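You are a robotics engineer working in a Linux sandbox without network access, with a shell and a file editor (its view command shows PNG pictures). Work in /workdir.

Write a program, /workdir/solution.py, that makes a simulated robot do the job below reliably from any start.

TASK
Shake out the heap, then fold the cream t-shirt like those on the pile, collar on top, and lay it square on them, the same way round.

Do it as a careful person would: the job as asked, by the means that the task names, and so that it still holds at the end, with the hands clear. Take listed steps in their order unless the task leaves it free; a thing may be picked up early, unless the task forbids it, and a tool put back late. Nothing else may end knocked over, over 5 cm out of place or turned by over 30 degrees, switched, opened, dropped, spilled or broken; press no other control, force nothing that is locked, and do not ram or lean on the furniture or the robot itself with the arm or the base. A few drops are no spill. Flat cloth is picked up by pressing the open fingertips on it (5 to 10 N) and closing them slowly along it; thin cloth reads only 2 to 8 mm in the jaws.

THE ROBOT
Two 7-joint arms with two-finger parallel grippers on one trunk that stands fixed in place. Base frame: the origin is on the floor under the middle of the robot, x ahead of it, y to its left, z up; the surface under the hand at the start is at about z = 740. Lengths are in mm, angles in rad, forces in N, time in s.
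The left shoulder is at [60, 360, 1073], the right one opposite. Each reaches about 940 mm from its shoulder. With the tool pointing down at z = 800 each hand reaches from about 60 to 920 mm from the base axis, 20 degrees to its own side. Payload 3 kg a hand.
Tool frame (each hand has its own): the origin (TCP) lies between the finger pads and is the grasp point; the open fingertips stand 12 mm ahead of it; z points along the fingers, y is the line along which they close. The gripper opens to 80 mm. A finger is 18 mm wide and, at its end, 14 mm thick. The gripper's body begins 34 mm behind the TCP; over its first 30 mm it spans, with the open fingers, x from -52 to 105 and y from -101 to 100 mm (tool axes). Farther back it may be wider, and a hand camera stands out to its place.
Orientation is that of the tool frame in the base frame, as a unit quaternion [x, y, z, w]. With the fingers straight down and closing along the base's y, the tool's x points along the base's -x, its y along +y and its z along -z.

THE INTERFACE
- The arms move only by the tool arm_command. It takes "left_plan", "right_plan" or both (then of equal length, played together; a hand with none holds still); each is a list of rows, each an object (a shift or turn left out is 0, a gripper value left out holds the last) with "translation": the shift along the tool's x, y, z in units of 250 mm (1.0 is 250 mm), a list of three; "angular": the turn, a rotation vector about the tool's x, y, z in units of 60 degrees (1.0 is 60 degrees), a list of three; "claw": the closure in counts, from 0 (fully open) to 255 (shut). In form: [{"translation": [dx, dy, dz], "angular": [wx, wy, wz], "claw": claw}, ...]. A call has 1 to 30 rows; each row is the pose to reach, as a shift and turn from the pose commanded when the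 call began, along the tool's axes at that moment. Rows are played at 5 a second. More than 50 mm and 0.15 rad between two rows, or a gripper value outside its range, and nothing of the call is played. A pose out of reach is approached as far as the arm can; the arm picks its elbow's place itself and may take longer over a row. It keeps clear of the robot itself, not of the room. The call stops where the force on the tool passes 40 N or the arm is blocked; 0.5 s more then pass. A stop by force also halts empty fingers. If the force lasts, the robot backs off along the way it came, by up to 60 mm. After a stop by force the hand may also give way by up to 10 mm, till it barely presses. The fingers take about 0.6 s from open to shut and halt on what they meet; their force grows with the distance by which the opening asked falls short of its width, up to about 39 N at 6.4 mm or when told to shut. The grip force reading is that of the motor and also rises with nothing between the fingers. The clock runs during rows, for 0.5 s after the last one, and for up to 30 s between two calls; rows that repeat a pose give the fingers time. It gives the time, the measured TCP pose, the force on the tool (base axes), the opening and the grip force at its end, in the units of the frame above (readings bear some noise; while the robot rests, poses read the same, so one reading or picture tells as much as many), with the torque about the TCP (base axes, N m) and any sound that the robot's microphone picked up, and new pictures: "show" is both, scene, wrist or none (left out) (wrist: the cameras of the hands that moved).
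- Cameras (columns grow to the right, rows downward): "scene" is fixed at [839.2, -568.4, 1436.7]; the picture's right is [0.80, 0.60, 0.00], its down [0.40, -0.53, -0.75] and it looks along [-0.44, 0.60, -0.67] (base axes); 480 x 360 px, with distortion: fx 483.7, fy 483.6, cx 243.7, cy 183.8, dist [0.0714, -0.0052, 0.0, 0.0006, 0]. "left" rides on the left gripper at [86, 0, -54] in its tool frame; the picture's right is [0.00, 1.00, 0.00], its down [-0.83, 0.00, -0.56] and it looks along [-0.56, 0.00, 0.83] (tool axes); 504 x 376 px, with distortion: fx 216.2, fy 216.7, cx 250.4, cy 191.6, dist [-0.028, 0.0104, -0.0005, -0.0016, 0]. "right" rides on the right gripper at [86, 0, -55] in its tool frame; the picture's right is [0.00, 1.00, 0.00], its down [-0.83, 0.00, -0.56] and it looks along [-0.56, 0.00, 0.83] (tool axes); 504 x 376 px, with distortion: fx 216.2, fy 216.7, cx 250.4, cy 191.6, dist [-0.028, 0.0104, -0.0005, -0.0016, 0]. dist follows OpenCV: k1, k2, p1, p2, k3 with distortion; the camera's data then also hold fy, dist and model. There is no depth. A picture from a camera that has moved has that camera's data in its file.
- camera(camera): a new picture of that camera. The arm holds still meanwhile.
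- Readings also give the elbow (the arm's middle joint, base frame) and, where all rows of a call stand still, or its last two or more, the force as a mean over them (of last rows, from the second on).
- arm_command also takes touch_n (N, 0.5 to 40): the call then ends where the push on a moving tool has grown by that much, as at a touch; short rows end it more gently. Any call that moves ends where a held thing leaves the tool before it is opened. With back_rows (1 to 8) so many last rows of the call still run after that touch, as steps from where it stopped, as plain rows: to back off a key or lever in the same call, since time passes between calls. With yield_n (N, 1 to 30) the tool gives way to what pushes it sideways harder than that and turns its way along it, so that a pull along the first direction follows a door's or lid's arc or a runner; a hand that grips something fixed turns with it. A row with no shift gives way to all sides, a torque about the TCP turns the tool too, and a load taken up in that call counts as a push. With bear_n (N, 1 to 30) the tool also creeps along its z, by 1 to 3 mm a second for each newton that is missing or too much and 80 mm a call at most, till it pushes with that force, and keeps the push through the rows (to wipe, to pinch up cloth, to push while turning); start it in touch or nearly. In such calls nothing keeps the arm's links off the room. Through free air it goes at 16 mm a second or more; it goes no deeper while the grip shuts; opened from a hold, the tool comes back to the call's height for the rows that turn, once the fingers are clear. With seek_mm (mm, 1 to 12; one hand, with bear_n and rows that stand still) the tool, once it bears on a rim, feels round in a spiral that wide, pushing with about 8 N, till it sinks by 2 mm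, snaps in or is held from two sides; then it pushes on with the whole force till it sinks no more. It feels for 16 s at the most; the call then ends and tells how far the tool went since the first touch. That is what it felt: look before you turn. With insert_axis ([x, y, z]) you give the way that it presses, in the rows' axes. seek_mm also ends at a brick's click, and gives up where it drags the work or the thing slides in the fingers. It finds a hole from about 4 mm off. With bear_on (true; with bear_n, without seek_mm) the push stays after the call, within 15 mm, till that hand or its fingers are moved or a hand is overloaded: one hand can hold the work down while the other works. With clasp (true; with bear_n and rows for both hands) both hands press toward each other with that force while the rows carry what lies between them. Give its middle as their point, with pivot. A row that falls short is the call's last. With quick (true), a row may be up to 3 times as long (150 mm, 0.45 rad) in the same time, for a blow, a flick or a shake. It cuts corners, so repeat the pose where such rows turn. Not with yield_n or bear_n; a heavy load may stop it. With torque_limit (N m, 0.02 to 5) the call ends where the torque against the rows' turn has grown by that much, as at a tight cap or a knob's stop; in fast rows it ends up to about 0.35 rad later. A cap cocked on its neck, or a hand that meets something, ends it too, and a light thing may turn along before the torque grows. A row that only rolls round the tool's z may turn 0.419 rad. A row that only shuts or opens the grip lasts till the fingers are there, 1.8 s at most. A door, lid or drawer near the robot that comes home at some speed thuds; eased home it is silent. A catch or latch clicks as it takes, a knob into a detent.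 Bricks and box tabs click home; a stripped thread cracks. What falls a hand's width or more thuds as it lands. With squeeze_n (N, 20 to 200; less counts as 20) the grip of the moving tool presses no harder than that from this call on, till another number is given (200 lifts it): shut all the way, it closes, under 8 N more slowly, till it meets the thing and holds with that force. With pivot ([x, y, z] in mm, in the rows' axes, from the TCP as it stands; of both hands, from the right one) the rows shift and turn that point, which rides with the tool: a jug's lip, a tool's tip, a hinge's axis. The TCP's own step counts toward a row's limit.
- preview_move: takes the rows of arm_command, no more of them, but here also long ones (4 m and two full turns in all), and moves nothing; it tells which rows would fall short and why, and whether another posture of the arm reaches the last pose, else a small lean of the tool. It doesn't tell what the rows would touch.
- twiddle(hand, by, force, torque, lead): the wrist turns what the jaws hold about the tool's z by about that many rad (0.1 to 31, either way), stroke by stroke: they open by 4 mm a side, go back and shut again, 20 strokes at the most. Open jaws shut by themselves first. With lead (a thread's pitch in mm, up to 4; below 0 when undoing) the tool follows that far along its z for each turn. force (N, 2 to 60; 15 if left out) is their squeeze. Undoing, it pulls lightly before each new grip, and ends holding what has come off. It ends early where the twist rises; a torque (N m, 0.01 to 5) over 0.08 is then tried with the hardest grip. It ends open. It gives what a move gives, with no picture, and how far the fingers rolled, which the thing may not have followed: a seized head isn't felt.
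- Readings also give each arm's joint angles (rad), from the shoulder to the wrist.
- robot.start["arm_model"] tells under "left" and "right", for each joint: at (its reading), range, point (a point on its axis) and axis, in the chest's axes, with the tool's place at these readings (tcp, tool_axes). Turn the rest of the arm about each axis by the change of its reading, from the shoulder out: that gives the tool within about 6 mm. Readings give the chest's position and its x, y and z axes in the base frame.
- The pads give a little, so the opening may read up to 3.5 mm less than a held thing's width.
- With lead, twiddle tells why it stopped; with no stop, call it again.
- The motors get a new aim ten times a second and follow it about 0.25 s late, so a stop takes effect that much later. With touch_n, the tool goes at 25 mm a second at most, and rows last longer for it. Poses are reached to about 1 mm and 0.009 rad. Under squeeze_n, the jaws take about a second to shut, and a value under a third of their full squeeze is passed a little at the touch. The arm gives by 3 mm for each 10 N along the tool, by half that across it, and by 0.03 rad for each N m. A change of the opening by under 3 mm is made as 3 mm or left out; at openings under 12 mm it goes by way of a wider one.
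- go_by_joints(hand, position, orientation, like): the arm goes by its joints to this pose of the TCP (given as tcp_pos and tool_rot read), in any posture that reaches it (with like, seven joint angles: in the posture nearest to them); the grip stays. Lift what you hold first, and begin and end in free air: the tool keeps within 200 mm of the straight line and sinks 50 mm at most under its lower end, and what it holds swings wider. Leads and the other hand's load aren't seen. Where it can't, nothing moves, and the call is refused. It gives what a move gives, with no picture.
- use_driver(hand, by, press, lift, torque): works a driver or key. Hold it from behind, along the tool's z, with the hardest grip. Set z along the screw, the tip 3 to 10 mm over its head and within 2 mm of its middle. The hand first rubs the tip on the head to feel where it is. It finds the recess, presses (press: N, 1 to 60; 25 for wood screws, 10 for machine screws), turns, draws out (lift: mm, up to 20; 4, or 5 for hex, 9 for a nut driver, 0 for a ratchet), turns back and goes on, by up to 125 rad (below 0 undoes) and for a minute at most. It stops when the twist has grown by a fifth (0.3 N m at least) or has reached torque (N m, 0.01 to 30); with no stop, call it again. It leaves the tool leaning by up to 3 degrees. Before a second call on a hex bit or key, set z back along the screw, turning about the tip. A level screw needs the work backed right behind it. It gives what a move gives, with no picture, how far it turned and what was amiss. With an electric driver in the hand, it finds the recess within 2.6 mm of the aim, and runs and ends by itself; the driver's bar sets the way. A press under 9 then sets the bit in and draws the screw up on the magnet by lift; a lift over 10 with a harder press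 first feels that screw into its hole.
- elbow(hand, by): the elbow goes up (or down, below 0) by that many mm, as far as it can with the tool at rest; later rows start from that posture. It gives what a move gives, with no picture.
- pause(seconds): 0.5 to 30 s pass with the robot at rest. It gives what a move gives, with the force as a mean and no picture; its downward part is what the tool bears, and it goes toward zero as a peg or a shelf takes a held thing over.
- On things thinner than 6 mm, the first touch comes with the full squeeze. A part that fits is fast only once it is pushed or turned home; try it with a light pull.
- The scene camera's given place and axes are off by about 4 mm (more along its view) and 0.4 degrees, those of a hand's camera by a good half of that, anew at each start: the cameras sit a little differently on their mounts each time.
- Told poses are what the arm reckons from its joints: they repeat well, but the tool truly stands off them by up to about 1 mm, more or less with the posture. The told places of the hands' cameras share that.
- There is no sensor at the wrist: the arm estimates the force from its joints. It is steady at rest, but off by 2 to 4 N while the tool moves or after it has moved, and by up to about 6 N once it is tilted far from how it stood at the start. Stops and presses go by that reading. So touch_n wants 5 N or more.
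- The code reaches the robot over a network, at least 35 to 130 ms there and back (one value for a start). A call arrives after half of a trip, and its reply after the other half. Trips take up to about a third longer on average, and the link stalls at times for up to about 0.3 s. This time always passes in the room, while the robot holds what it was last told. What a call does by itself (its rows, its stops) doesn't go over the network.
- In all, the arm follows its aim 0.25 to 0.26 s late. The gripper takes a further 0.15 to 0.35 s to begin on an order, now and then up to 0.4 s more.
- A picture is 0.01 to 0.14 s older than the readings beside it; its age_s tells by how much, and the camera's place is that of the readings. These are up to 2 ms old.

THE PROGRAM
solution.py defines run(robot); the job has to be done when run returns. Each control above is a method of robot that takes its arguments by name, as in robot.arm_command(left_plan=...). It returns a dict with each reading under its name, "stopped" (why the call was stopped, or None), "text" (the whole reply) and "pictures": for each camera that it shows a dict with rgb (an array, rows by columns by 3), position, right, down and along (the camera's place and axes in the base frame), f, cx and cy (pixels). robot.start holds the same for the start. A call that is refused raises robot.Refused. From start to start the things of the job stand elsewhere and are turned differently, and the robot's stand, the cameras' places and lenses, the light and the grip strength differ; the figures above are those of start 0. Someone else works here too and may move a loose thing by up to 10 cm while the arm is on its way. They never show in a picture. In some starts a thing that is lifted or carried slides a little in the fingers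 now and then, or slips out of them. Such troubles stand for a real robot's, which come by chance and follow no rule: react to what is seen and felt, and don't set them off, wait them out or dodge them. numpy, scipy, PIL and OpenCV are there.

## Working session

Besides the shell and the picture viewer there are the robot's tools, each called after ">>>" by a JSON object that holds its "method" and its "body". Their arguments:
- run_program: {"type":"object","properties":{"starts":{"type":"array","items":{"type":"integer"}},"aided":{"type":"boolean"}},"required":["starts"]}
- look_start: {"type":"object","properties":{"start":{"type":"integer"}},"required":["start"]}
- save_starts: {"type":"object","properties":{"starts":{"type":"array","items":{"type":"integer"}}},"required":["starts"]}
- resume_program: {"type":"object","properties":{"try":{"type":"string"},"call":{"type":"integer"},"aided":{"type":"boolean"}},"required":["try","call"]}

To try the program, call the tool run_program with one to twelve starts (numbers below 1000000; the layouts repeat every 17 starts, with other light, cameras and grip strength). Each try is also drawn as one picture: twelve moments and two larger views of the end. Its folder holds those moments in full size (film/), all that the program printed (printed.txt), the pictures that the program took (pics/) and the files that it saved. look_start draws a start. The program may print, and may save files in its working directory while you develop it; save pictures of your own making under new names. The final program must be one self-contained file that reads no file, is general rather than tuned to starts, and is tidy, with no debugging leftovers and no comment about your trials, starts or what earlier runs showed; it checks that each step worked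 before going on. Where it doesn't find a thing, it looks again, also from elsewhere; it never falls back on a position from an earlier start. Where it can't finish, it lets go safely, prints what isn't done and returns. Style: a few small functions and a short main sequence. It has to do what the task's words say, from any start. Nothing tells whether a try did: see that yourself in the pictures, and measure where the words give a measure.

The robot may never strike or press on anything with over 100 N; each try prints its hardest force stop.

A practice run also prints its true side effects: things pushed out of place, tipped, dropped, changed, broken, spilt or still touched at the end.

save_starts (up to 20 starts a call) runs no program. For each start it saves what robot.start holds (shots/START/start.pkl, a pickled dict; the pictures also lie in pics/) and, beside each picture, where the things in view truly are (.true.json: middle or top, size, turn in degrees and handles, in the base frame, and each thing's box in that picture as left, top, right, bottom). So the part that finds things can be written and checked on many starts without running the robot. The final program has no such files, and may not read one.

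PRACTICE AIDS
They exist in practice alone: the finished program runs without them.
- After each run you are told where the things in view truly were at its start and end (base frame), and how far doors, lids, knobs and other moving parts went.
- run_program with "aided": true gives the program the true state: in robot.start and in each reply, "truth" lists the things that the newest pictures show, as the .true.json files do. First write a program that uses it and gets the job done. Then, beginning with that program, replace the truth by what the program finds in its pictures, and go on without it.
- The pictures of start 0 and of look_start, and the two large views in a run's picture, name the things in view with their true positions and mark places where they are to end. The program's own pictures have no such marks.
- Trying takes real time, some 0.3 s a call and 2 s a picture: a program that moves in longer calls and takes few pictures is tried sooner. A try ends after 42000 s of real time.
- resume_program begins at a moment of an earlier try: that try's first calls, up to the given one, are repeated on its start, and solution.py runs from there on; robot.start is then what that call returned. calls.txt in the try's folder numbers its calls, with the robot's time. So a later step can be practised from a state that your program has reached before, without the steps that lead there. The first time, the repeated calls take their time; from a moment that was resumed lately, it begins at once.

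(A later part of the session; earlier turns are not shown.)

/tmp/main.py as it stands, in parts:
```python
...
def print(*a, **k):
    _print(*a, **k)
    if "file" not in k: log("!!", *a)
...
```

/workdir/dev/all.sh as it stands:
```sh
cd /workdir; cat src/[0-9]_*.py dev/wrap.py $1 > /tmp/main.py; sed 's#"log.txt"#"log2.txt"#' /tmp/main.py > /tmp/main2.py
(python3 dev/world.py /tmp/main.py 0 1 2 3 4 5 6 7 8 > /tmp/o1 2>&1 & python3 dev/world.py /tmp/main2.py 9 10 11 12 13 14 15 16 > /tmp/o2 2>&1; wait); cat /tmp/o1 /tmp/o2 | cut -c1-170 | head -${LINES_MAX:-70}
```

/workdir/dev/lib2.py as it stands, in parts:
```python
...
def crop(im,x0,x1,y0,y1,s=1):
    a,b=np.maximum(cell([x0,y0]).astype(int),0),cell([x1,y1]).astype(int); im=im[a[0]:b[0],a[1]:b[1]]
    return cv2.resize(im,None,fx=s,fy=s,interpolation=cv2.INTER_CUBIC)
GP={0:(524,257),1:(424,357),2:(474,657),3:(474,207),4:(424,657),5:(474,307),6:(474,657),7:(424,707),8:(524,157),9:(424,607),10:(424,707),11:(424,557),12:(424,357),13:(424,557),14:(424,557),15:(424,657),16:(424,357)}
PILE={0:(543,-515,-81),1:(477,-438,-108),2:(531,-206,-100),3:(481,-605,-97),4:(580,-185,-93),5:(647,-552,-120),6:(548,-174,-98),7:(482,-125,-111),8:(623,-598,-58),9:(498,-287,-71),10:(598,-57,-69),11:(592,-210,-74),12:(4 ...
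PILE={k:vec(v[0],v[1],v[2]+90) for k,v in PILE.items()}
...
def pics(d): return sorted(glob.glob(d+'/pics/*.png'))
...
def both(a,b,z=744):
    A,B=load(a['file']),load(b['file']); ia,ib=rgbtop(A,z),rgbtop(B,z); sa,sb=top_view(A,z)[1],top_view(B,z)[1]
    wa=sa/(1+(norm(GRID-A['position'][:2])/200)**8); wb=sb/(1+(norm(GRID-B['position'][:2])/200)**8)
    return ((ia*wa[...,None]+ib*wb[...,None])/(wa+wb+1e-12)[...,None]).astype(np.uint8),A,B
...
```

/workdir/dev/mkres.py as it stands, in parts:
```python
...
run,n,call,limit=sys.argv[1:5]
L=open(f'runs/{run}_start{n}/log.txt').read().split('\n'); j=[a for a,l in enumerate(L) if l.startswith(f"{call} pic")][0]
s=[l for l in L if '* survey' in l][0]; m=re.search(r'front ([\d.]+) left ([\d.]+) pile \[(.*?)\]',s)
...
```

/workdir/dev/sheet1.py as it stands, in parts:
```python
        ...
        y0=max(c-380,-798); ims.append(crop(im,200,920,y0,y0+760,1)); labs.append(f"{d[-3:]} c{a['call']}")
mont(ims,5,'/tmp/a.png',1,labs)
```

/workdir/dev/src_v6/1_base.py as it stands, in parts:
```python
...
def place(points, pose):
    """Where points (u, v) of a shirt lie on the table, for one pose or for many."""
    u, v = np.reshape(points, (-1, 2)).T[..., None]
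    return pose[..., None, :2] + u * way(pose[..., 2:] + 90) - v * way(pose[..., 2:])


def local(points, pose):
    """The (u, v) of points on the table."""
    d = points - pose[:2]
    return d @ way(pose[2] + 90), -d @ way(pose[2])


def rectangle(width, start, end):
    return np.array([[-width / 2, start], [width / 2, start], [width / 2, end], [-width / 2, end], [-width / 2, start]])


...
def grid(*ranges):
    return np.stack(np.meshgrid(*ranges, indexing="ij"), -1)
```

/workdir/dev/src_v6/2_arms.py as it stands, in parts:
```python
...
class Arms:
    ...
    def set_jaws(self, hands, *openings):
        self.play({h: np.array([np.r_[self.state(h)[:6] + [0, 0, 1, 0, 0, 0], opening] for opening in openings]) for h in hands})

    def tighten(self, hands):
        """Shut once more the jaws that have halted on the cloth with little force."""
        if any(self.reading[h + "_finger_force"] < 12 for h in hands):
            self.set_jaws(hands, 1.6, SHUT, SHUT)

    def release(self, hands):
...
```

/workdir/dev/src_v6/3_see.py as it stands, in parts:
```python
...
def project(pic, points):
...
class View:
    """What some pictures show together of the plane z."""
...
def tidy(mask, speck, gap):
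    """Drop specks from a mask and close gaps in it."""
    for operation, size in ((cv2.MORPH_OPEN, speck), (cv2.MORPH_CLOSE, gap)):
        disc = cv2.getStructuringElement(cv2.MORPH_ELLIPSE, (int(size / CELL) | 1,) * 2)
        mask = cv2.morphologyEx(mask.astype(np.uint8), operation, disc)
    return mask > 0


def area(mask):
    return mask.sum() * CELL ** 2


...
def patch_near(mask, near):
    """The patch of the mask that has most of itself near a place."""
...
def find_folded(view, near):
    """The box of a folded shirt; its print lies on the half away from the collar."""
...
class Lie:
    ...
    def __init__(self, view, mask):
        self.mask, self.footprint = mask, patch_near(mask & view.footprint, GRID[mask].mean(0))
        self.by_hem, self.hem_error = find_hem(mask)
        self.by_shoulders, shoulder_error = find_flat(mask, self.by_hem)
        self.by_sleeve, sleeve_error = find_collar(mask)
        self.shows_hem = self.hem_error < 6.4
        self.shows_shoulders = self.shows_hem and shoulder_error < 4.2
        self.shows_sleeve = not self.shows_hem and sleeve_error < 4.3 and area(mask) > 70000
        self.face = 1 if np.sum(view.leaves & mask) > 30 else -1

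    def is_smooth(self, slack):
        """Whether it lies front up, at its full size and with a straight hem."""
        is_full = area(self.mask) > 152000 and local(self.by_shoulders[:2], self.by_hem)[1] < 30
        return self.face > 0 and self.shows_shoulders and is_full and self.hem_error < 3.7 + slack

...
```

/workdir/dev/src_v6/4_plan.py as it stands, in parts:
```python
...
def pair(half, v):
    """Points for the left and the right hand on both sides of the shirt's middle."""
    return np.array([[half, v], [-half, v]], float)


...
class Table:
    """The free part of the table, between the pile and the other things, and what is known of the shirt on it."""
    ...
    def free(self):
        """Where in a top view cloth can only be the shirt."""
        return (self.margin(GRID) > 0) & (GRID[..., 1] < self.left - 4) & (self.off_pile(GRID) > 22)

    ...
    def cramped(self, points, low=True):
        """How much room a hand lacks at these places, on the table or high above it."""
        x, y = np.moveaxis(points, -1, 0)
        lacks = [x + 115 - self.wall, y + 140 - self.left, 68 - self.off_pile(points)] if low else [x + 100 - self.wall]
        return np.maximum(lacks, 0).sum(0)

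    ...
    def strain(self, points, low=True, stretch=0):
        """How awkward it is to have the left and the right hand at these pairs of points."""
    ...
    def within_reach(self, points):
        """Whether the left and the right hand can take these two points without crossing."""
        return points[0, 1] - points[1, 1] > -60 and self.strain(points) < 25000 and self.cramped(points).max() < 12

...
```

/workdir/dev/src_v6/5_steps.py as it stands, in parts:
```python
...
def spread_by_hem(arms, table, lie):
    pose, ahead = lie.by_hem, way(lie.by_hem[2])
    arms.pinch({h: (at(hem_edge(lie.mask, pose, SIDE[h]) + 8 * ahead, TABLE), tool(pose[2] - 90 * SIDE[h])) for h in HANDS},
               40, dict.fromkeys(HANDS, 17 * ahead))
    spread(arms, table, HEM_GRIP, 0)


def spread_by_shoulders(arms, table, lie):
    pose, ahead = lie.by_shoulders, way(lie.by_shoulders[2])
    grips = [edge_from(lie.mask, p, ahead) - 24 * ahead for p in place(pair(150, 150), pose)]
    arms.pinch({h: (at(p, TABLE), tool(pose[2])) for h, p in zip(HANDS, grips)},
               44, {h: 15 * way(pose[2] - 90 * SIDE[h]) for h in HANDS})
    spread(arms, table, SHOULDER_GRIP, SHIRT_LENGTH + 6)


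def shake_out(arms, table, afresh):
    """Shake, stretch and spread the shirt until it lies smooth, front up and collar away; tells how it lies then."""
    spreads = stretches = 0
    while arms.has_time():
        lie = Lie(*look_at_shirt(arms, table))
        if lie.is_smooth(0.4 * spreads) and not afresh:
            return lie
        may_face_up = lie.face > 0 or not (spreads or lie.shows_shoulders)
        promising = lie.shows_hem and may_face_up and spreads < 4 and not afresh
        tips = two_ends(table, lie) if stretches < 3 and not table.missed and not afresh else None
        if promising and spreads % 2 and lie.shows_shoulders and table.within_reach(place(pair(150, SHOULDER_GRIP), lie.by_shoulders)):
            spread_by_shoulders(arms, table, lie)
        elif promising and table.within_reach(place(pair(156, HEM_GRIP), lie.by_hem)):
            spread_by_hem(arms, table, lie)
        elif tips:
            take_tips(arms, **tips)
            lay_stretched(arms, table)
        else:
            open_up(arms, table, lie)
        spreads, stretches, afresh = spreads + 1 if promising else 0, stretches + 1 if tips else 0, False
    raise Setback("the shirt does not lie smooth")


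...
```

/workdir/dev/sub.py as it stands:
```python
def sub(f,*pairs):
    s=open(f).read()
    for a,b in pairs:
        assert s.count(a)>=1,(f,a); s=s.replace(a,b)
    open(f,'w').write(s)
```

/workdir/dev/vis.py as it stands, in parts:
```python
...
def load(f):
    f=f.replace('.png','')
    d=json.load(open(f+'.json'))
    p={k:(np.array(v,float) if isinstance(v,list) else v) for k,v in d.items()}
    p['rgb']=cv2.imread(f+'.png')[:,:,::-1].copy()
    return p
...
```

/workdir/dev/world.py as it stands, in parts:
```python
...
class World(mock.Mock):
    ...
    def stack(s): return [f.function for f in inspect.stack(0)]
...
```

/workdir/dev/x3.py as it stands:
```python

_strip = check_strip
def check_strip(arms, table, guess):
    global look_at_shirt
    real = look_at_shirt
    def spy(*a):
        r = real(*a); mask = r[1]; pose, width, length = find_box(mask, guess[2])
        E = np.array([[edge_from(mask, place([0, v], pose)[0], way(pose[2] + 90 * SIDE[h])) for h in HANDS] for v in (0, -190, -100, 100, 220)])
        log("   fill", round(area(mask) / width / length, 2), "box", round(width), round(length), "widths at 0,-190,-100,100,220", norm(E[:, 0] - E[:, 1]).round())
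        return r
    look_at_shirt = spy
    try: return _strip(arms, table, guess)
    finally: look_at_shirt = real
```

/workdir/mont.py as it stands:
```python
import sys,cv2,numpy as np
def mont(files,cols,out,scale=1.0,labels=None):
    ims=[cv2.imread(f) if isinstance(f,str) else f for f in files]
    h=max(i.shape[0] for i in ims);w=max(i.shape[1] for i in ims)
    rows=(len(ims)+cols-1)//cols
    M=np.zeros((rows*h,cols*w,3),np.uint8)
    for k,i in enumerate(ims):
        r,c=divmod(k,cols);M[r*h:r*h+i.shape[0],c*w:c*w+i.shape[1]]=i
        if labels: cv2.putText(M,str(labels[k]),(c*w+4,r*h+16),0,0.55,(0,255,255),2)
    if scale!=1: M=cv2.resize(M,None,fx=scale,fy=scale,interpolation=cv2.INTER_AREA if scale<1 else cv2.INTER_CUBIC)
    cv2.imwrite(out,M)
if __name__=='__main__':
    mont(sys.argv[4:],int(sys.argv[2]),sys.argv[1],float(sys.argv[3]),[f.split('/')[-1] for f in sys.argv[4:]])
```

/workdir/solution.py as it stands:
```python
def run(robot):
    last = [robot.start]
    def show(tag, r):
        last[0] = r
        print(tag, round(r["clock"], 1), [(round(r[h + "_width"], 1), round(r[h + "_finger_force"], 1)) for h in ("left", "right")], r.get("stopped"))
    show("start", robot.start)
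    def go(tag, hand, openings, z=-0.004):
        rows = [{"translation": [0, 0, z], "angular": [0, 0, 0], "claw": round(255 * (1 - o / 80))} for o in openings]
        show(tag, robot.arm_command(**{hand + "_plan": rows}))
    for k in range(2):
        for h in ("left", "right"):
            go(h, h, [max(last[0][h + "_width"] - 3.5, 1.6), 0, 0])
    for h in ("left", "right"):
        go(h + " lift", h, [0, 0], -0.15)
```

```bash
cd /workdir; python3 - <<'E'
exec(open('dev/sub.py').read())
sub('src/2_arms.py',('''        if any(self.reading[h + "_finger_force"] < 12 for h in hands):
            self.set_jaws(hands, 1.6, SHUT, SHUT)
''','''        for h in hands:
            if self.reading[h + "_finger_force"] < 12:
                self.set_jaws([h], max(self.reading[h + "_width"] - 3.5, 1.6), SHUT, SHUT)
'''))
sub('src/3_see.py',('''        self.by_shoulders, shoulder_error = find_flat''','''        self.by_shoulders, self.shoulder_error = find_flat'''),
 ('''self.shows_hem and shoulder_error < 4.2''','''self.shows_hem and self.shoulder_error < 4.2'''),
 ('''        """Whether it lies front up, at its full size and with a straight hem."""''','''        """Whether it lies front up, at its full size, with a straight hem and even shoulders."""'''),
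 ('''        return self.face > 0 and self.shows_shoulders and is_full and self.hem_error < 3.7 + slack''',
  '''        return self.face > 0 and is_full and self.hem_error < 3.7 + slack and self.shoulder_error < 4.2 + slack'''))
sub('src/5_steps.py',('''        if promising and spreads % 2 and lie.shows_shoulders and table.within_reach(place(pair(150, SHOULDER_GRIP), lie.by_shoulders)):
            spread_by_shoulders(arms, table, lie)
        elif promising and table.within_reach(place(pair(156, HEM_GRIP), lie.by_hem)):
            spread_by_hem(arms, table, lie)
''','''        by_hem = promising and table.within_reach(place(pair(156, HEM_GRIP), lie.by_hem))
        by_shoulders = promising and lie.shows_shoulders and table.within_reach(place(pair(150, SHOULDER_GRIP), lie.by_shoulders))
        if by_shoulders and (spreads % 2 or not by_hem):
            spread_by_shoulders(arms, table, lie)
        elif by_hem:
            spread_by_hem(arms, table, lie)
'''))
E
cat dev/cache.py | head -40; cat dev/plans.py | head -30
```

```text
import sys,pickle
exec(open('/workdir/dev/lib2.py').read())
from multiprocessing import Pool
def one(d):
    out=[]; n=int(d.split('start')[1]); k=n%17
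    t=Table(GP[k][0]-189,GP[k][1]-35,PILE[k],vec(0,0))
    for a,b in looks(d)[1:]:
        if b['truth'] is None or any('pile' in h for h in a['hist'][-1:]): continue
        try:
            A,B=load(a['file']),load(b['file']); V=View([A,B]); c=np.r_[560,(A['position'][1]+B['position'][1])/2]
            m=patch_near(V.cloth&t.free(),c)
        except Setback: continue
        out.append(dict(d=d,n=n,call=a['call'],hist=a['hist'],truth=b['truth'],mask=m,leaves=V.leaves&m,foot=V.footprint,im=both(a,b)[0],light=V.light.astype(np.float16),files=(a['file'],b['file'])))
    return out
if __name__=='__main__':
    for run in sys.argv[1:]:
        with Pool(2) as p: R=sum(p.map(one,sorted(glob.glob(f'runs/{run}_start*'))),[])
        pickle.dump(R,open(f'/tmp/looks_{run}.pkl','wb')); print(run,len(R))
exec(open('/workdir/dev/lib2.py').read())
for k in range(17):
    t=Table(GP[k][0]-189,min(GP[k][1]-37,666),PILE[k].copy(),vec(*CUFF[k]))
    t0=time.time(); f=plan_flat(t); F,p,work=plan_fold(t,f); room=Table(t.front,t.left,work,t.shirt); c=plan_strip(t,F,room)[0]
    R=lambda P:[int(reach(h,q)) for h,q in zip(HANDS,P)]
    hem=place(pair(156,HEM_GRIP),f); top=place(pair(156,20),f); g=place(fold_grip(*F),f); e=place(fold_grip(*F),p); sp=place(pair(84,245),p)
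    half=np.vstack([NECK_TO_SLEEVE[2:5], [[215, 110], [195, 210], [HALF_BODY, 350], [HALF_BODY, SHIRT_LENGTH]]])
    print(k,'flat',f.round().astype(int),'hem',R(hem),int(t.cramped(hem).max()),'top',R(top),'mg',int(t.margin(place(np.vstack([half,half*[-1,1]]),f)).min()),F,'pinch',R(g),int(t.cramped(g).max()),'| strip',p.round().astype(int),'end',R(e),int(t.cramped(e).max()),'spine',R(sp),int(room.cramped(sp).max()),'mg',int(room.margin(place(trace(rectangle(215,10,491),10),p)).min()),'cost',int(c),'over',int(overreach(work)),'%.1fs'%(time.time()-t0))
```

```bash
cd /workdir; ls /tmp/looks_*.pkl; python3 - <<'E'
import re,glob
for f in sorted(glob.glob('runs/0[23]*_start*/log.txt')):
    L=open(f).read().split('\n')
    for i,l in enumerate(L):
        m=re.match(r'\s+\* find_hem \(.*\], ([\d.]+)\)',l)
        if m and 'find_flat' in L[i+1]:
            fl=float(re.search(r'\], ([\d.]+)\)',L[i+1])[1]); a=re.search(r'area (\d+)',L[i-1])
            if a and int(a[1])>148000 and float(m[1])<5.4 and 4.1<fl<6.5: print(f.split('/')[1],L[i-2].split()[0],a[1],m[1],fl)
E
```

```text
/tmp/looks_023.pkl
/tmp/looks_025.pkl
/tmp/looks_025old.pkl
/tmp/looks_026.pkl
/tmp/looks_027.pkl
/tmp/looks_030.pkl
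027_start246 39 148764 2.8 6.2
038_start280 138 155832 2.0 4.7
```

```bash
cd /workdir; cp -r src dev/src_v7; bash dev/all.sh dev/x3.py; DIAG=1 LINES_MAX=25 bash dev/all.sh dev/x3.py
```

```text
The shirt lies folded on the pile.
start 0: 156s 77 calls
The shirt lies folded on the pile.
start 1: 152s 77 calls
  start 1 call 38 t=76 pictures: left joint1 margin 0.02 at [334.  97. 874.] q=[ 2.84  0.22 -1.93  2.84  0.58  0.32 -0.97]
The shirt lies folded on the pile.
start 2: 125s 63 calls
The shirt lies folded on the pile.
start 3: 171s 88 calls
The shirt lies folded on the pile.
start 4: 122s 61 calls
The shirt lies folded on the pile.
start 5: 160s 77 calls
The shirt lies folded on the pile.
start 6: 129s 64 calls
The shirt lies folded on the pile.
start 7: 124s 62 calls
  start 7 call 45 t=93 fold_sides: left joint4 margin 0.06 at [316. 250. 922.] q=[ 0.29 -0.51  0.2   2.98 -0.    0.82  0.32]
The shirt lies folded on the pile.
start 8: 173s 87 calls
The shirt lies folded on the pile.
start 9: 122s 62 calls
The shirt lies folded on the pile.
start 10: 130s 61 calls
  start 10 call 44 t=95 fold_sides: arms gap 17 at L[ 746.  254. 1111.] R[ 317.  178. 1111.]
The shirt lies folded on the pile.
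start 11: 125s 63 calls
The shirt lies folded on the pile.
start 12: 156s 77 calls
  start 12 call 38 t=76 pictures: left joint1 margin 0.00 at [314.  84. 874.] q=[ 2.86  0.28 -1.86  2.84  0.67  0.34 -0.87]
The shirt lies folded on the pile.
start 13: 121s 62 calls
The shirt lies folded on the pile.
start 14: 123s 62 calls
The shirt lies folded on the pile.
start 15: 124s 62 calls
  start 15 call 45 t=92 fold_sides: left joint4 margin 0.07 at [304. 223. 926.] q=[ 0.34 -0.52  0.23  2.97  0.08  0.84  0.43]
The shirt lies folded on the pile.
start 16: 153s 77 calls
  start 16 call 38 t=76 pictures: left joint1 margin 0.00 at [314.  83. 874.] q=[ 2.86  0.27 -1.86  2.84  0.66  0.34 -0.87]
The shirt lies folded on the pile.
start 0: 180s 90 calls
The shirt lies folded on the pile.
start 1: 173s 89 calls
  start 1 call 50 t=97 pictures: left joint1 margin 0.02 at [334.  97. 874.] q=[ 2.85  0.22 -1.94  2.84  0.57  0.32 -0.96]
The shirt lies folded on the pile.
start 2: 146s 75 calls
The shirt lies folded on the pile.
start 3: 192s 100 calls
The shirt lies folded on the pile.
start 4: 143s 73 calls
The shirt lies folded on the pile.
start 5: 181s 89 calls
The shirt lies folded on the pile.
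start 6: 149s 75 calls
The shirt lies folded on the pile.
start 7: 145s 74 calls
  start 7 call 57 t=115 fold_sides: left joint4 margin 0.06 at [316. 250. 922.] q=[ 0.26 -0.52  0.23  2.98  0.01  0.82  0.3 ]
The shirt lies folded on the pile.
start 8: 194s 99 calls
The shirt lies folded on the pile.
start 9: 144s 74 calls
The shirt lies folded on the pile.
start 10: 151s 73 calls
  start 10 call 56 t=116 fold_sides: arms gap 21 at L[ 746.  254. 1111.] R[ 317.  178. 1111.]
```

```bash
cd /workdir; cat src/[0-9]_*.py > solution.py; cp solution.py dev/final_v7.py; python3 -m pyflakes solution.py 2>&1 | head; python3 -c "import ast;ast.parse(open('solution.py').read())"; grep -n -B3 -A2 "^# -----" solution.py | head -70; awk 'length>140' solution.py | wc -l; grep -n "open(\|truth" solution.py
```

```text
python3.13: No module named pyflakes
26-    """A step did not turn out as it should."""
27-
28-
29:# ---------------------------------------------------------------- geometry
30-
31-def vec(*values):
--
84-    return np.stack(np.meshgrid(*ranges, indexing="ij"), -1)
85-
86-
87:# ---------------------------------------------------------------- moving
88-
89-HAND_OUTLINE = [[-52, -101], [40, -101], [105, -45], [105, 45], [40, 101], [-52, 101], [-52, -101]]
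--
275-    return {h: (at(p, z), tool(a, splay, a) + np.r_[0, lean]) for h, p, a in zip(HANDS, points, inward)}
276-
277-
278:# ---------------------------------------------------------------- seeing
279-
280-CELL, LEAST_CLOTH = 2.0, 4000
--
490-            return place([u * self.face, v], self.by_hem)[0]
491-
492-
493:# ---------------------------------------------------------------- planning
494-
495-SHOULDER_GRIP, HEM_GRIP, STRIP_GRIP = 72, 468, 80
--
664-    return min(choices, key=lambda choice: choice[0])[1:]
665-
666-
667:# ---------------------------------------------------------------- looking at the table
668-
669-def survey(arms):
--
718-    return vec(450, SIDE[hand] * max(300, SIDE[hand] * work[1] + 330), 1120), tool(-45 * SIDE[hand])
719-
720-
721:# ---------------------------------------------------------------- shaking out
722-
723-TRAIL = -85
--
876-    raise Setback("the shirt does not lie smooth")
877-
878-
879:# ---------------------------------------------------------------- folding
880-
881-# The fold line's way: how far inward from its last place, its height, its skew and the hands' lean.
--
984-    return astray(table.pile, table.pile_home) < 1
985-
986-
987:# ---------------------------------------------------------------- the job
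988-
989-def fold_and_stack(arms, table, afresh):
0
```

>>> {"method": "run_program", "body": {"starts": [289,290,291,292,293,294,295,296,297,298,299,300]}}

```text
start 289: the program ran to its end; ended at 193 s after 77 calls; force stops 0; side effects: none; picture: runs/041_start289/film.png
truly, at the start (base frame, mm): cream t-shirt middle [598.0, -161.0, 773.0], its own corners (two of the hem, then the upper outer ends) [[569.0, -204.0, 775.0], [561.0, -180.0, 741.0], [608.0, -122.0, 741.0], [614.0, -280.0, 751.0]], the middle of its top edge [661.0, -173.0, 742.0], 17% lying open; small green olive panel middle [524.0, 257.0, 800.0], turned -90.0 degrees; small blue lily panel middle [594.0, 285.0, 800.0], turned -90.0 degrees; brass finial nut middle [434.0, 260.0, 754.0], turned 90.0 degrees; folded cream t-shirt middle [543.0, -515.0, 771.0], turned -81.0 degrees; folded cream t-shirt middle [555.0, -504.0, 750.0], turned -84.0 degrees; brass finial nut middle [434.0, 325.0, 754.0], turned 90.0 degrees; small red jug panel middle [664.0, 313.0, 800.0], turned -90.0 degrees
truly, at the end (base frame, mm): cream t-shirt middle [537.0, -509.0, 797.0], its own corners (two of the hem, then the upper outer ends) [[635.0, -448.0, 786.0], [647.0, -531.0, 787.0], [566.0, -503.0, 795.0], [600.0, -521.0, 809.0]], the middle of its top edge [653.0, -491.0, 783.0], 28% lying open; folded cream t-shirt middle [539.0, -509.0, 771.0], turned -82.0 degrees; folded cream t-shirt middle [551.0, -506.0, 750.0], turned -84.0 degrees
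The shirt lies folded on the pile.

start 290: the program ran to its end; ended at 238 s after 106 calls; force stops 0; side effects: none; picture: runs/041_start290/film.png
truly, at the start (base frame, mm): cream t-shirt middle [592.0, -62.0, 773.0], its own corners (two of the hem, then the upper outer ends) [[581.0, -112.0, 775.0], [565.0, -93.0, 741.0], [587.0, -21.0, 741.0], [651.0, -166.0, 751.0]], the middle of its top edge [654.0, -49.0, 742.0], 18% lying open; folded cream t-shirt middle [478.0, -438.0, 771.0], turned -108.0 degrees; folded cream t-shirt middle [487.0, -437.0, 750.0], turned -111.0 degrees; small red jug panel middle [564.0, 413.0, 800.0], turned -90.0 degrees; small blue lily panel middle [494.0, 385.0, 800.0], turned -90.0 degrees
truly, at the end (base frame, mm): cream t-shirt middle [467.0, -430.0, 796.0], its own corners (two of the hem, then the upper outer ends) [[584.0, -441.0, 788.0], [538.0, -524.0, 790.0], [498.0, -461.0, 796.0], [506.0, -487.0, 808.0]], the middle of its top edge [583.0, -471.0, 783.0], 28% lying open; folded cream t-shirt middle [472.0, -433.0, 771.0], turned -112.0 degrees; small green olive panel middle [424.0, 357.0, 800.0], turned -90.0 degrees; folded cream t-shirt middle [480.0, -434.0, 750.0], turned -116.0 degrees; small blue lily panel middle [494.0, 385.0, 800.0], turned -90.0 degrees
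The shirt lies folded on the pile.

start 291: the program ran to its end; ended at 155 s after 62 calls; force stops 0; side effects: none; picture: runs/041_start291/film.png
truly, at the start (base frame, mm): cream t-shirt middle [604.0, 213.0, 773.0], its own corners (two of the hem, then the upper outer ends) [[599.0, 162.0, 775.0], [580.0, 179.0, 741.0], [594.0, 252.0, 741.0], [675.0, 116.0, 751.0]], the middle of its top edge [664.0, 233.0, 742.0], 17% lying open; small green olive panel middle [474.0, 657.0, 800.0], turned -90.0 degrees; folded cream t-shirt middle [531.0, -206.0, 771.0], turned -100.0 degrees; folded cream t-shirt middle [540.0, -210.0, 750.0], turned -102.0 degrees; brass finial nut middle [384.0, 660.0, 754.0], turned 90.0 degrees; small blue lily panel middle [544.0, 685.0, 800.0], turned -90.0 degrees; brass finial nut middle [384.0, 725.0, 754.0], turned 90.0 degrees; small red jug panel middle [614.0, 713.0, 800.0], turned -90.0 degrees
truly, at the end (base frame, mm): cream t-shirt middle [526.0, -209.0, 796.0], its own corners (two of the hem, then the upper outer ends) [[639.0, -183.0, 792.0], [623.0, -280.0, 787.0], [594.0, -172.0, 800.0], [569.0, -226.0, 786.0]], the middle of its top edge [646.0, -238.0, 782.0], 28% lying open; folded cream t-shirt middle [531.0, -206.0, 771.0], turned -100.0 degrees; folded cream t-shirt middle [540.0, -210.0, 750.0], turned -102.0 degrees
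The shirt lies folded on the pile.

start 292: the program ran to its end; ended at 496 s after 223 calls; force stops 0; side effects: none; picture: runs/041_start292/film.png
truly, at the start (base frame, mm): cream t-shirt middle [589.0, -283.0, 773.0], its own corners (two of the hem, then the upper outer ends) [[555.0, -322.0, 775.0], [550.0, -297.0, 741.0], [604.0, -245.0, 741.0], [590.0, -403.0, 751.0]], the middle of its top edge [649.0, -301.0, 742.0], 17% lying open; small green olive panel middle [474.0, 207.0, 800.0], turned -90.0 degrees; small blue lily panel middle [544.0, 235.0, 800.0], turned -90.0 degrees; folded cream t-shirt middle [481.0, -605.0, 771.0], turned -97.0 degrees; folded cream t-shirt middle [491.0, -608.0, 750.0], turned -99.0 degrees; brass finial nut middle [384.0, 210.0, 754.0], turned 90.0 degrees; small red jug panel middle [614.0, 263.0, 800.0], turned -90.0 degrees; brass finial nut middle [384.0, 275.0, 754.0], turned 90.0 degrees
truly, at the end (base frame, mm): cream t-shirt middle [472.0, -595.0, 795.0], its own corners (two of the hem, then the upper outer ends) [[597.0, -538.0, 783.0], [563.0, -657.0, 797.0], [522.0, -630.0, 792.0], [528.0, -634.0, 809.0]], the middle of its top edge [595.0, -609.0, 782.0], 29% lying open; folded cream t-shirt middle [477.0, -599.0, 771.0], turned -97.0 degrees; folded cream t-shirt middle [484.0, -610.0, 750.0], turned -100.0 degrees
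Setback: a corner of the hem is not where it should be
The shirt lies folded on the pile.

start 293: the program ran to its end; ended at 197 s after 84 calls; force stops 0; side effects: none; picture: runs/041_start293/film.png
truly, at the start (base frame, mm): cream t-shirt middle [568.0, 241.0, 773.0], its own corners (two of the hem, then the upper outer ends) [[548.0, 193.0, 775.0], [535.0, 215.0, 741.0], [569.0, 281.0, 741.0], [608.0, 127.0, 751.0]], the middle of its top edge [631.0, 243.0, 742.0], 17% lying open; folded cream t-shirt middle [580.0, -184.0, 771.0], turned -93.0 degrees; folded cream t-shirt middle [589.0, -184.0, 750.0], turned -95.0 degrees; small green olive panel middle [424.0, 657.0, 800.0], turned -90.0 degrees; small blue lily panel middle [494.0, 685.0, 800.0], turned -90.0 degrees; small red jug panel middle [564.0, 713.0, 800.0], turned -90.0 degrees
truly, at the end (base frame, mm): cream t-shirt middle [562.0, -184.0, 795.0], its own corners (two of the hem, then the upper outer ends) [[667.0, -136.0, 801.0], [671.0, -243.0, 791.0], [622.0, -144.0, 797.0], [615.0, -176.0, 786.0]], the middle of its top edge [683.0, -191.0, 787.0], 27% lying open; folded cream t-shirt middle [580.0, -184.0, 771.0], turned -93.0 degrees; folded cream t-shirt middle [589.0, -184.0, 750.0], turned -95.0 degrees
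The shirt lies folded on the pile.

start 294: the program ran to its end; ended at 218 s after 89 calls; force stops 0; side effects: none; picture: runs/041_start294/film.png
truly, at the start (base frame, mm): cream t-shirt middle [598.0, -161.0, 773.0], its own corners (two of the hem, then the upper outer ends) [[583.0, -211.0, 775.0], [568.0, -191.0, 741.0], [595.0, -121.0, 741.0], [650.0, -269.0, 751.0]], the middle of its top edge [660.0, -152.0, 742.0], 18% lying open; folded cream t-shirt middle [647.0, -552.0, 771.0], turned -120.0 degrees; small green olive panel middle [474.0, 307.0, 800.0], turned -90.0 degrees; folded cream t-shirt middle [657.0, -549.0, 750.0], turned -123.0 degrees; small blue lily panel middle [544.0, 335.0, 800.0], turned -90.0 degrees; brass finial nut middle [384.0, 310.0, 754.0], turned 90.0 degrees
truly, at the end (base frame, mm): cream t-shirt middle [641.0, -537.0, 796.0], its own corners (two of the hem, then the upper outer ends) [[762.0, -550.0, 788.0], [701.0, -617.0, 795.0], [688.0, -579.0, 791.0], [684.0, -576.0, 809.0]], the middle of its top edge [750.0, -590.0, 782.0], 29% lying open; folded cream t-shirt middle [644.0, -543.0, 771.0], turned -119.0 degrees; small green olive panel middle [474.0, 307.0, 800.0], turned -90.0 degrees; folded cream t-shirt middle [649.0, -547.0, 750.0], turned -123.0 degrees; small blue lily panel middle [544.0, 335.0, 800.0], turned -90.0 degrees; small red jug panel middle [614.0, 363.0, 800.0], turned -90.0 degrees; brass finial nut middle [384.0, 310.0, 754.0], turned 90.0 degrees; brass finial nut middle [384.0, 375.0, 754.0], turned 90.0 degrees
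The shirt lies folded on the pile.

start 295: the program ran to its end; ended at 343 s after 153 calls; force stops 0; side effects: none; picture: runs/041_start295/film.png
truly, at the start (base frame, mm): cream t-shirt middle [572.0, 191.0, 773.0], its own corners (two of the hem, then the upper outer ends) [[547.0, 146.0, 775.0], [537.0, 169.0, 741.0], [578.0, 231.0, 741.0], [600.0, 74.0, 751.0]], the middle of its top edge [635.0, 186.0, 742.0], 17% lying open; folded cream t-shirt middle [548.0, -174.0, 771.0], turned -98.0 degrees; folded cream t-shirt middle [557.0, -179.0, 750.0], turned -100.0 degrees; small green olive panel middle [474.0, 657.0, 800.0], turned -90.0 degrees; brass finial nut middle [384.0, 660.0, 754.0], turned 90.0 degrees; small blue lily panel middle [544.0, 685.0, 800.0], turned -90.0 degrees
truly, at the end (base frame, mm): cream t-shirt middle [540.0, -176.0, 797.0], its own corners (two of the hem, then the upper outer ends) [[662.0, -137.0, 785.0], [642.0, -252.0, 787.0], [582.0, -135.0, 814.0], [580.0, -214.0, 790.0]], the middle of its top edge [657.0, -195.0, 788.0], 26% lying open; folded cream t-shirt middle [548.0, -174.0, 771.0], turned -98.0 degrees; folded cream t-shirt middle [557.0, -179.0, 750.0], turned -100.0 degrees
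The shirt lies folded on the pile.

start 296: the program ran to its end; ended at 186 s after 78 calls; force stops 0; side effects: none; picture: runs/041_start296/film.png
truly, at the start (base frame, mm): cream t-shirt middle [585.0, 279.0, 773.0], its own corners (two of the hem, then the upper outer ends) [[545.0, 246.0, 775.0], [544.0, 271.0, 741.0], [605.0, 314.0, 741.0], [567.0, 160.0, 751.0]], the middle of its top edge [642.0, 252.0, 742.0], 18% lying open; folded cream t-shirt middle [482.0, -125.0, 771.0], turned -111.0 degrees; folded cream t-shirt middle [492.0, -123.0, 750.0], turned -114.0 degrees; small green olive panel middle [424.0, 707.0, 800.0], turned -90.0 degrees; small blue lily panel middle [494.0, 735.0, 800.0], turned -90.0 degrees; brass finial nut middle [334.0, 710.0, 754.0], turned 90.0 degrees; small red jug panel middle [564.0, 763.0, 800.0], turned -90.0 degrees; brass finial nut middle [334.0, 775.0, 754.0], turned 90.0 degrees
truly, at the end (base frame, mm): cream t-shirt middle [478.0, -127.0, 795.0], its own corners (two of the hem, then the upper outer ends) [[588.0, -141.0, 791.0], [540.0, -209.0, 804.0], [544.0, -133.0, 811.0], [535.0, -148.0, 786.0]], the middle of its top edge [591.0, -171.0, 782.0], 28% lying open; folded cream t-shirt middle [482.0, -125.0, 771.0], turned -111.0 degrees; folded cream t-shirt middle [492.0, -123.0, 750.0], turned -114.0 degrees
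The shirt lies folded on the pile.

start 297: the program ran to its end; ended at 812 s after 356 calls; force stops 0; side effects: none; picture: runs/041_start297/film.png
truly, at the start (base frame, mm): cream t-shirt middle [591.0, -298.0, 773.0], its own corners (two of the hem, then the upper outer ends) [[575.0, -347.0, 775.0], [561.0, -327.0, 741.0], [589.0, -257.0, 741.0], [640.0, -407.0, 751.0]], the middle of its top edge [654.0, -291.0, 742.0], 17% lying open; folded cream t-shirt middle [623.0, -598.0, 771.0], turned -58.0 degrees; small green olive panel middle [524.0, 157.0, 800.0], turned -90.0 degrees; folded cream t-shirt middle [628.0, -589.0, 750.0], turned -61.0 degrees; small blue lily panel middle [594.0, 185.0, 800.0], turned -90.0 degrees; brass finial nut middle [434.0, 160.0, 754.0], turned 90.0 degrees; small red jug panel middle [664.0, 213.0, 800.0], turned -90.0 degrees; brass finial nut middle [434.0, 225.0, 754.0], turned 90.0 degrees
truly, at the end (base frame, mm): cream t-shirt middle [600.0, -182.0, 745.0], its own corners (two of the hem, then the upper outer ends) [[362.0, 7.0, 747.0], [334.0, -337.0, 752.0], [675.0, -374.0, 748.0], [740.0, -6.0, 741.0]], the middle of its top edge [816.0, -200.0, 742.0], 91% lying open; brass finial nut middle [434.0, 160.0, 754.0], turned 90.0 degrees; small green olive panel middle [524.0, 157.0, 800.0], turned -90.0 degrees; brass finial nut middle [434.0, 225.0, 754.0], turned 90.0 degrees; small blue lily panel middle [594.0, 185.0, 800.0], turned -90.0 degrees; folded cream t-shirt middle [623.0, -598.0, 771.0], turned -58.0 degrees; folded cream t-shirt middle [628.0, -589.0, 750.0], turned -61.0 degrees
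Setback: a move ended early: out of reach
Setback: a move ended early: out of reach
Setback: a corner of the hem is not where it should be
Setback: the shirt does not lie smooth
Not done: the shirt does not lie neatly folded on the pile.

start 298: the program ran to its end; ended at 203 s after 90 calls; force stops 0; side effects: none; picture: runs/041_start298/film.png
truly, at the start (base frame, mm): cream t-shirt middle [507.0, 130.0, 773.0], its own corners (two of the hem, then the upper outer ends) [[482.0, 85.0, 775.0], [472.0, 109.0, 741.0], [514.0, 170.0, 741.0], [533.0, 13.0, 751.0]], the middle of its top edge [570.0, 124.0, 742.0], 18% lying open; small green olive panel middle [424.0, 607.0, 800.0], turned -90.0 degrees; small blue lily panel middle [494.0, 635.0, 800.0], turned -90.0 degrees; brass finial nut middle [334.0, 610.0, 754.0], turned 90.0 degrees; folded cream t-shirt middle [498.0, -287.0, 771.0], turned -71.0 degrees; folded cream t-shirt middle [507.0, -275.0, 750.0], turned -73.0 degrees; small red jug panel middle [564.0, 663.0, 800.0], turned -90.0 degrees; brass finial nut middle [334.0, 675.0, 754.0], turned 90.0 degrees
truly, at the end (base frame, mm): cream t-shirt middle [492.0, -290.0, 795.0], its own corners (two of the hem, then the upper outer ends) [[572.0, -220.0, 800.0], [612.0, -293.0, 786.0], [527.0, -232.0, 797.0], [544.0, -267.0, 787.0]], the middle of its top edge [612.0, -257.0, 782.0], 28% lying open; folded cream t-shirt middle [498.0, -287.0, 771.0], turned -71.0 degrees; folded cream t-shirt middle [507.0, -275.0, 750.0], turned -73.0 degrees
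The shirt lies folded on the pile.

start 299: the program ran to its end; ended at 185 s after 77 calls; force stops 0; side effects: none; picture: runs/041_start299/film.png
truly, at the start (base frame, mm): cream t-shirt middle [544.0, 329.0, 773.0], its own corners (two of the hem, then the upper outer ends) [[525.0, 281.0, 775.0], [512.0, 302.0, 741.0], [544.0, 370.0, 741.0], [586.0, 217.0, 751.0]], the middle of its top edge [607.0, 333.0, 742.0], 18% lying open; folded cream t-shirt middle [598.0, -57.0, 771.0], turned -69.0 degrees; folded cream t-shirt middle [606.0, -46.0, 750.0], turned -71.0 degrees; small green olive panel middle [424.0, 707.0, 800.0], turned -90.0 degrees; small blue lily panel middle [494.0, 735.0, 800.0], turned -90.0 degrees; brass finial nut middle [334.0, 710.0, 754.0], turned 90.0 degrees; small red jug panel middle [564.0, 763.0, 800.0], turned -90.0 degrees; brass finial nut middle [334.0, 775.0, 754.0], turned 90.0 degrees
truly, at the end (base frame, mm): cream t-shirt middle [595.0, -63.0, 795.0], its own corners (two of the hem, then the upper outer ends) [[674.0, 15.0, 792.0], [727.0, -92.0, 786.0], [625.0, 5.0, 803.0], [641.0, -36.0, 786.0]], the middle of its top edge [713.0, -30.0, 782.0], 28% lying open; folded cream t-shirt middle [598.0, -57.0, 771.0], turned -69.0 degrees; folded cream t-shirt middle [606.0, -46.0, 750.0], turned -71.0 degrees
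The shirt lies folded on the pile.

start 300: the program ran to its end; ended at 184 s after 78 calls; force stops 0; side effects: none; picture: runs/041_start300/film.png
truly, at the start (base frame, mm): cream t-shirt middle [557.0, 62.0, 773.0], its own corners (two of the hem, then the upper outer ends) [[523.0, 23.0, 775.0], [518.0, 48.0, 741.0], [572.0, 100.0, 741.0], [558.0, -58.0, 751.0]], the middle of its top edge [617.0, 43.0, 742.0], 18% lying open; small green olive panel middle [424.0, 557.0, 800.0], turned -90.0 degrees; small blue lily panel middle [494.0, 585.0, 800.0], turned -90.0 degrees; folded cream t-shirt middle [592.0, -210.0, 771.0], turned -74.0 degrees; small red jug panel middle [564.0, 613.0, 800.0], turned -90.0 degrees; folded cream t-shirt middle [601.0, -197.0, 750.0], turned -76.0 degrees; brass finial nut middle [334.0, 560.0, 754.0], turned 90.0 degrees
truly, at the end (base frame, mm): cream t-shirt middle [587.0, -211.0, 795.0], its own corners (two of the hem, then the upper outer ends) [[671.0, -129.0, 790.0], [708.0, -229.0, 786.0], [639.0, -161.0, 796.0], [647.0, -216.0, 793.0]], the middle of its top edge [703.0, -169.0, 782.0], 29% lying open; folded cream t-shirt middle [592.0, -210.0, 771.0], turned -74.0 degrees; folded cream t-shirt middle [601.0, -197.0, 750.0], turned -76.0 degrees
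The shirt lies folded on the pile.
```

```bash
cd /workdir; cmp solution.py dev/final_v7.py && echo same; python3 - <<'E'
exec(open('/workdir/dev/lib2.py').read())
END={289:(539,-509,-82),290:(472,-433,-112),291:(531,-206,-100),292:(477,-599,-97),293:(580,-184,-93),294:(644,-543,-119),295:(548,-174,-98),296:(482,-125,-111),298:(498,-287,-71),299:(598,-57,-69),300:(592,-210,-74)}
ims=[];labs=[]
for n,(x,y,a) in END.items():
    pile=vec(x,y,a+90); f=[p for p in pics(f'runs/041_start{n}') if 'right' in p][-1]; P=load(f)
    V=View([P],801); m=patch_near(tidy(patch_near(V.cloth,pile[:2]),12,0),pile[:2]); u,v=local(rim(m),pile)
    print(n,os.path.basename(f),'u',int(u.min()),int(u.max()),'v',int(v.min()),int(v.max()),_f[-0:0], [np.round(q,1) for q in find_folded(V,pile[:2])])
    G=grid(np.arange(-170,170,1.),np.arange(-170,170,1.))
    W=place(np.stack([-G[...,1],G[...,0]],-1).reshape(-1,2),pile).reshape(340,340,2)
    im=cv2.remap(P['rgb'],project(P,np.dstack([W,np.full((340,340),801.)])),None,cv2.INTER_CUBIC)[...,::-1]
    im=np.clip(im*(215/np.percentile(im,98)),0,255).astype(np.uint8).copy()
    cv2.rectangle(im,(170-107,170-122),(170+107,170+122),(0,0,255),1)
    ims.append(im); labs.append(str(n))
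mont(ims,4,'/tmp/a.png',1,labs)
E
```

```text
same
289 101_right.png u -103 114 v -122 112  [array([ 538.7, -504.6,    9.9]), np.float64(215.1), np.float64(230.5)]
290 133_right.png u -109 108 v -127 123  [array([ 472.6, -429.3,  -25.9]), np.float64(216.6), np.float64(240.8)]
291 083_right.png u -115 101 v -123 117  [array([ 530.4, -209.8,  -13. ]), np.float64(215.0), np.float64(232.2)]
292 265_right.png u -108 114 v -114 124  [array([ 470.5, -592.2,   -9.1]), np.float64(222.8), np.float64(233.3)]
293 108_right.png u -105 104 v -109 133  [array([ 566.4, -186. ,   -1.4]), np.float64(209.0), np.float64(236.5)]
294 115_right.png u -114 119 v -123 127  [array([ 645.2, -534.2,  -33.7]), np.float64(231.9), np.float64(244.1)]
295 187_right.png u -108 101 v -117 118  [array([ 544.3, -173.5,  -10.7]), np.float64(209.6), np.float64(229.0)]
296 102_right.png u -118 97 v -129 121  [array([ 480.1, -126.1,  -28.8]), np.float64(215.0), np.float64(240.2)]
298 116_right.png u -115 98 v -116 123  [array([ 495.8, -296.4,   18.4]), np.float64(214.4), np.float64(237.2)]
299 102_right.png u -117 110 v -120 118  [array([598.3, -60.2,  20.8]), np.float64(227.1), np.float64(236.3)]
300 101_right.png u -109 119 v -122 127  [array([ 587.8, -210.1,   19.2]), np.float64(230.0), np.float64(240.7)]
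```

View /tmp/a.png

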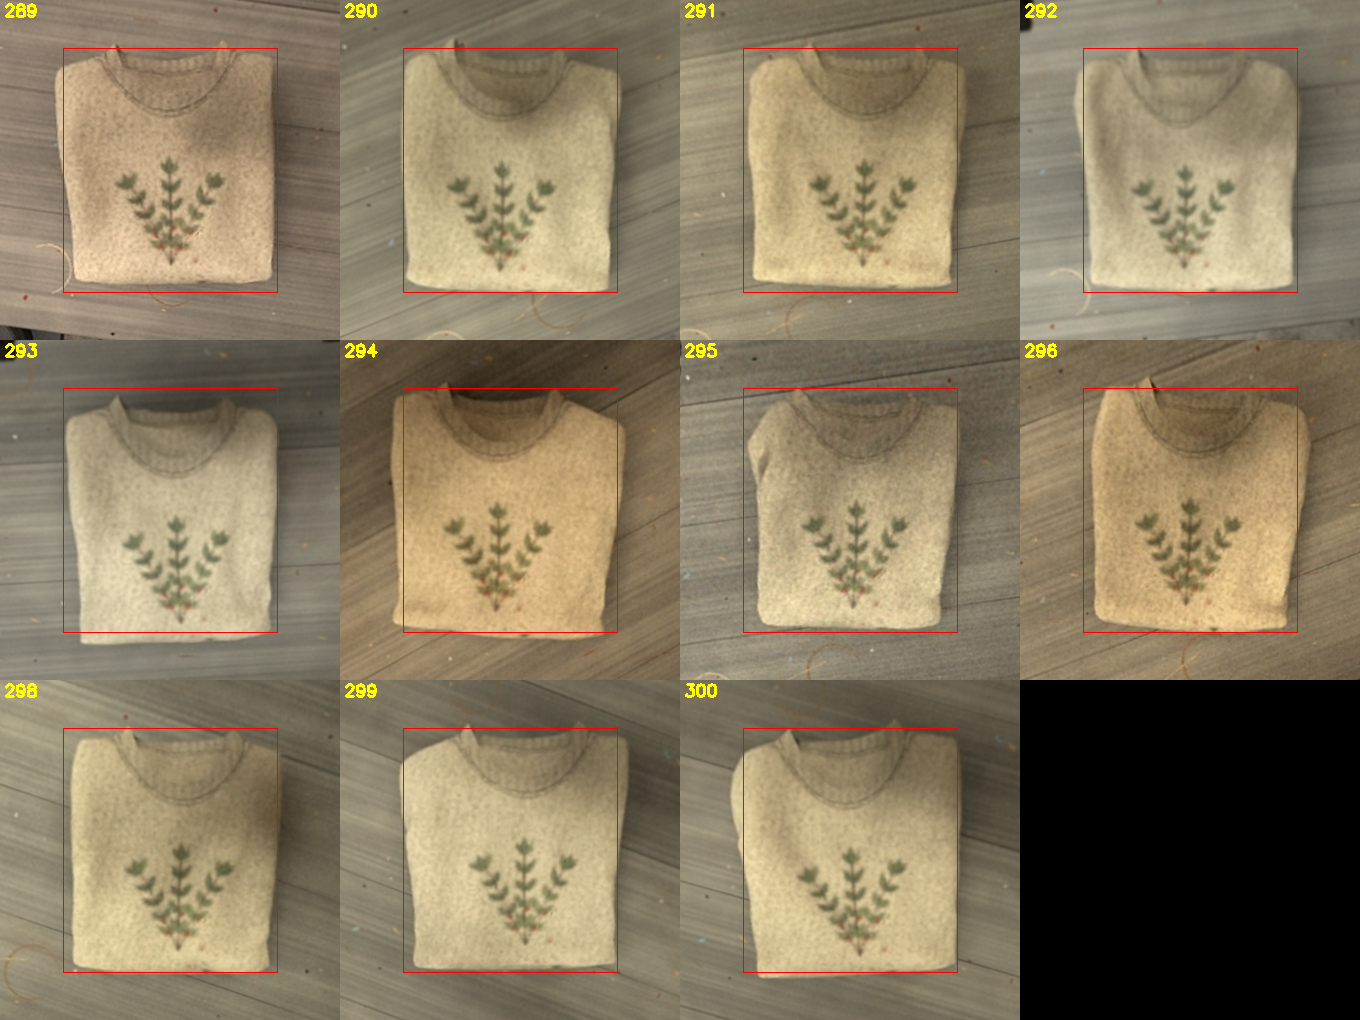

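```bash
cd /workdir; cat > dev/replay.py <<'E'
"""replay.py RUN START: sheet and fits of the looks at the shirt in a try of the clean program"""
import sys,pickle
exec(open('/workdir/dev/lib2.py').read())
run,n=sys.argv[1],int(sys.argv[2]); d=f'runs/{run}_start{n}'; k=n%17
F=[f for f in pics(d) if not os.path.basename(f).startswith('000')]
num=lambda f:int(os.path.basename(f)[:3])
calls=[l.split() for l in open(d+'/calls.txt')]; cams=[(int(c[0]),float(c[1])) for c in calls if c[-1]=='camera']
pairs=[(i,a,b) for i,(a,b) in enumerate(zip(F,F[1:])) if 'left' in a and 'right' in b and num(b)==num(a)+1][1:]
t=Table(GP[k][0]-192,GP[k][1]-45,PILE[k],vec(0,0)); ims=[];labs=[];out=[]
for i,a,b in pairs:
    A,B=load(a),load(b); V=View([A,B]); c=np.r_[560,(A['position'][1]+B['position'][1])/2]
    im=both(dict(file=a),dict(file=b))[0]
    try:
        m=patch_near(V.cloth&t.free(),c); lie=Lie(V,m); hem=place(pair(156,HEM_GRIP),lie.by_hem); sh=place(pair(150,SHOULDER_GRIP),lie.by_shoulders)
        print(len(ims),'call',cams[i],'a',int(area(m)/1000),'hem %.1f sh %.1f'%(lie.hem_error,lie.shoulder_error),'sleeve',lie.shows_sleeve,'face',lie.face,*(['pose',lie.by_hem.round(),'reach hem',t.within_reach(hem),int(t.strain(hem)),t.cramped(hem).round(),'sh',t.within_reach(sh),int(t.strain(sh)),t.cramped(sh).round()] if lie.hem_error<8 else []))
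        out.append((V,m))
    except Setback as e: print(len(ims),e)
    y0=max(c[1]-450,-798) if k not in (3,8) else -700
    ims.append(cv2.resize(crop(im,240,938,y0,y0+900,1),(315,245))); labs.append(f"{len(ims)-1} c{cams[i][0]} t{cams[i][1]:.0f}")
mont(ims,6,'/tmp/a.png',1,labs)
E
python3 dev/replay.py 041 297
```

```text
0 call (7, 9.9) a 27 hem 21.4 sh 24.0 sleeve False face -1
1 call (18, 31.6) a 45 hem 17.6 sh 24.0 sleeve False face -1
2 call (41, 82.2) a 94 hem 10.1 sh 23.5 sleeve False face 1
3 call (55, 113.7) a 142 hem 7.0 sh 7.8 sleeve True face -1 pose [855. -59.  33.] reach hem True 380 [0. 5.] sh False 23975 [44.  0.]
4 call (77, 164.6) a 121 hem 7.5 sh 10.5 sleeve True face -1 pose [ 911. -345.  -15.] reach hem True 38 [0. 0.] sh False 121102 [ 0. 73.]
5 call (92, 195.1) a 136 hem 2.9 sh 10.0 sleeve False face 1 pose [ 897. -256.   -4.] reach hem True 25 [0. 0.] sh True 586 [0. 0.]
6 call (104, 222.5) a 167 hem 1.5 sh 1.8 sleeve False face 1 pose [ 831. -221.   -7.] reach hem False 4806 [16.  0.] sh True 6568 [0. 0.]
7 call (119, 260.6) a 44 hem 14.8 sh 24.0 sleeve False face -1
8 call (142, 313.6) a 100 hem 9.5 sh 24.0 sleeve True face 1
9 call (165, 372.9) a 141 hem 1.5 sh 7.4 sleeve False face 1 pose [ 894. -258.    0.] reach hem True 0 [0. 0.] sh False 19756 [ 0. 30.]
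10 call (176, 398.3) a 171 hem 2.3 sh 3.0 sleeve False face 1 pose [ 829. -207.   -5.] reach hem False 6957 [21.  0.] sh True 3926 [0. 0.]
11 call (191, 432.8) a 50 hem 12.7 sh 24.0 sleeve False face -1
12 call (215, 490.1) a 120 hem 3.2 sh 10.5 sleeve False face -1 pose [ 970. -237.   -2.] reach hem True 0 [0. 0.] sh True 23023 [0. 0.]
13 call (227, 517.6) a 169 hem 2.3 sh 2.5 sleeve False face -1 pose [ 830. -199.   -5.] reach hem False 8144 [23.  0.] sh True 4393 [0. 0.]
14 call (251, 571.4) a 89 hem 11.0 sh 9.5 sleeve False face -1
15 call (266, 608.4) a 126 hem 7.3 sh 5.1 sleeve False face 1 pose [ 831. -197.   -3.] reach hem True 2282 [8. 0.] sh False 2905 [14.  0.]
16 call (281, 642.1) a 140 hem 5.9 sh 5.1 sleeve False face 1 pose [ 826. -189.    0.] reach hem True 1506 [0. 0.] sh True 2704 [0. 7.]
17 call (286, 647.1) a 139 hem 5.8 sh 5.0 sleeve False face 1 pose [ 826. -190.    0.] reach hem True 1525 [0. 0.] sh True 3375 [0. 9.]
18 call (298, 675.7) a 145 hem 5.6 sh 3.9 sleeve False face 1 pose [ 837. -195.   -6.] reach hem False 16561 [36.  0.] sh True 1352 [0. 0.]
19 call (309, 702.2) a 132 hem 2.4 sh 9.1 sleeve False face 1 pose [ 872. -261.  -22.] reach hem False 87793 [85.  0.] sh False 28075 [ 0. 17.]
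20 call (331, 755.1) a 88 hem 12.1 sh 24.0 sleeve False face -1
21 call (345, 785.8) a 112 hem 2.7 sh 11.3 sleeve False face -1 pose [ 955. -237.   -2.] reach hem True 0 [0. 0.] sh True 20733 [0. 0.]
```

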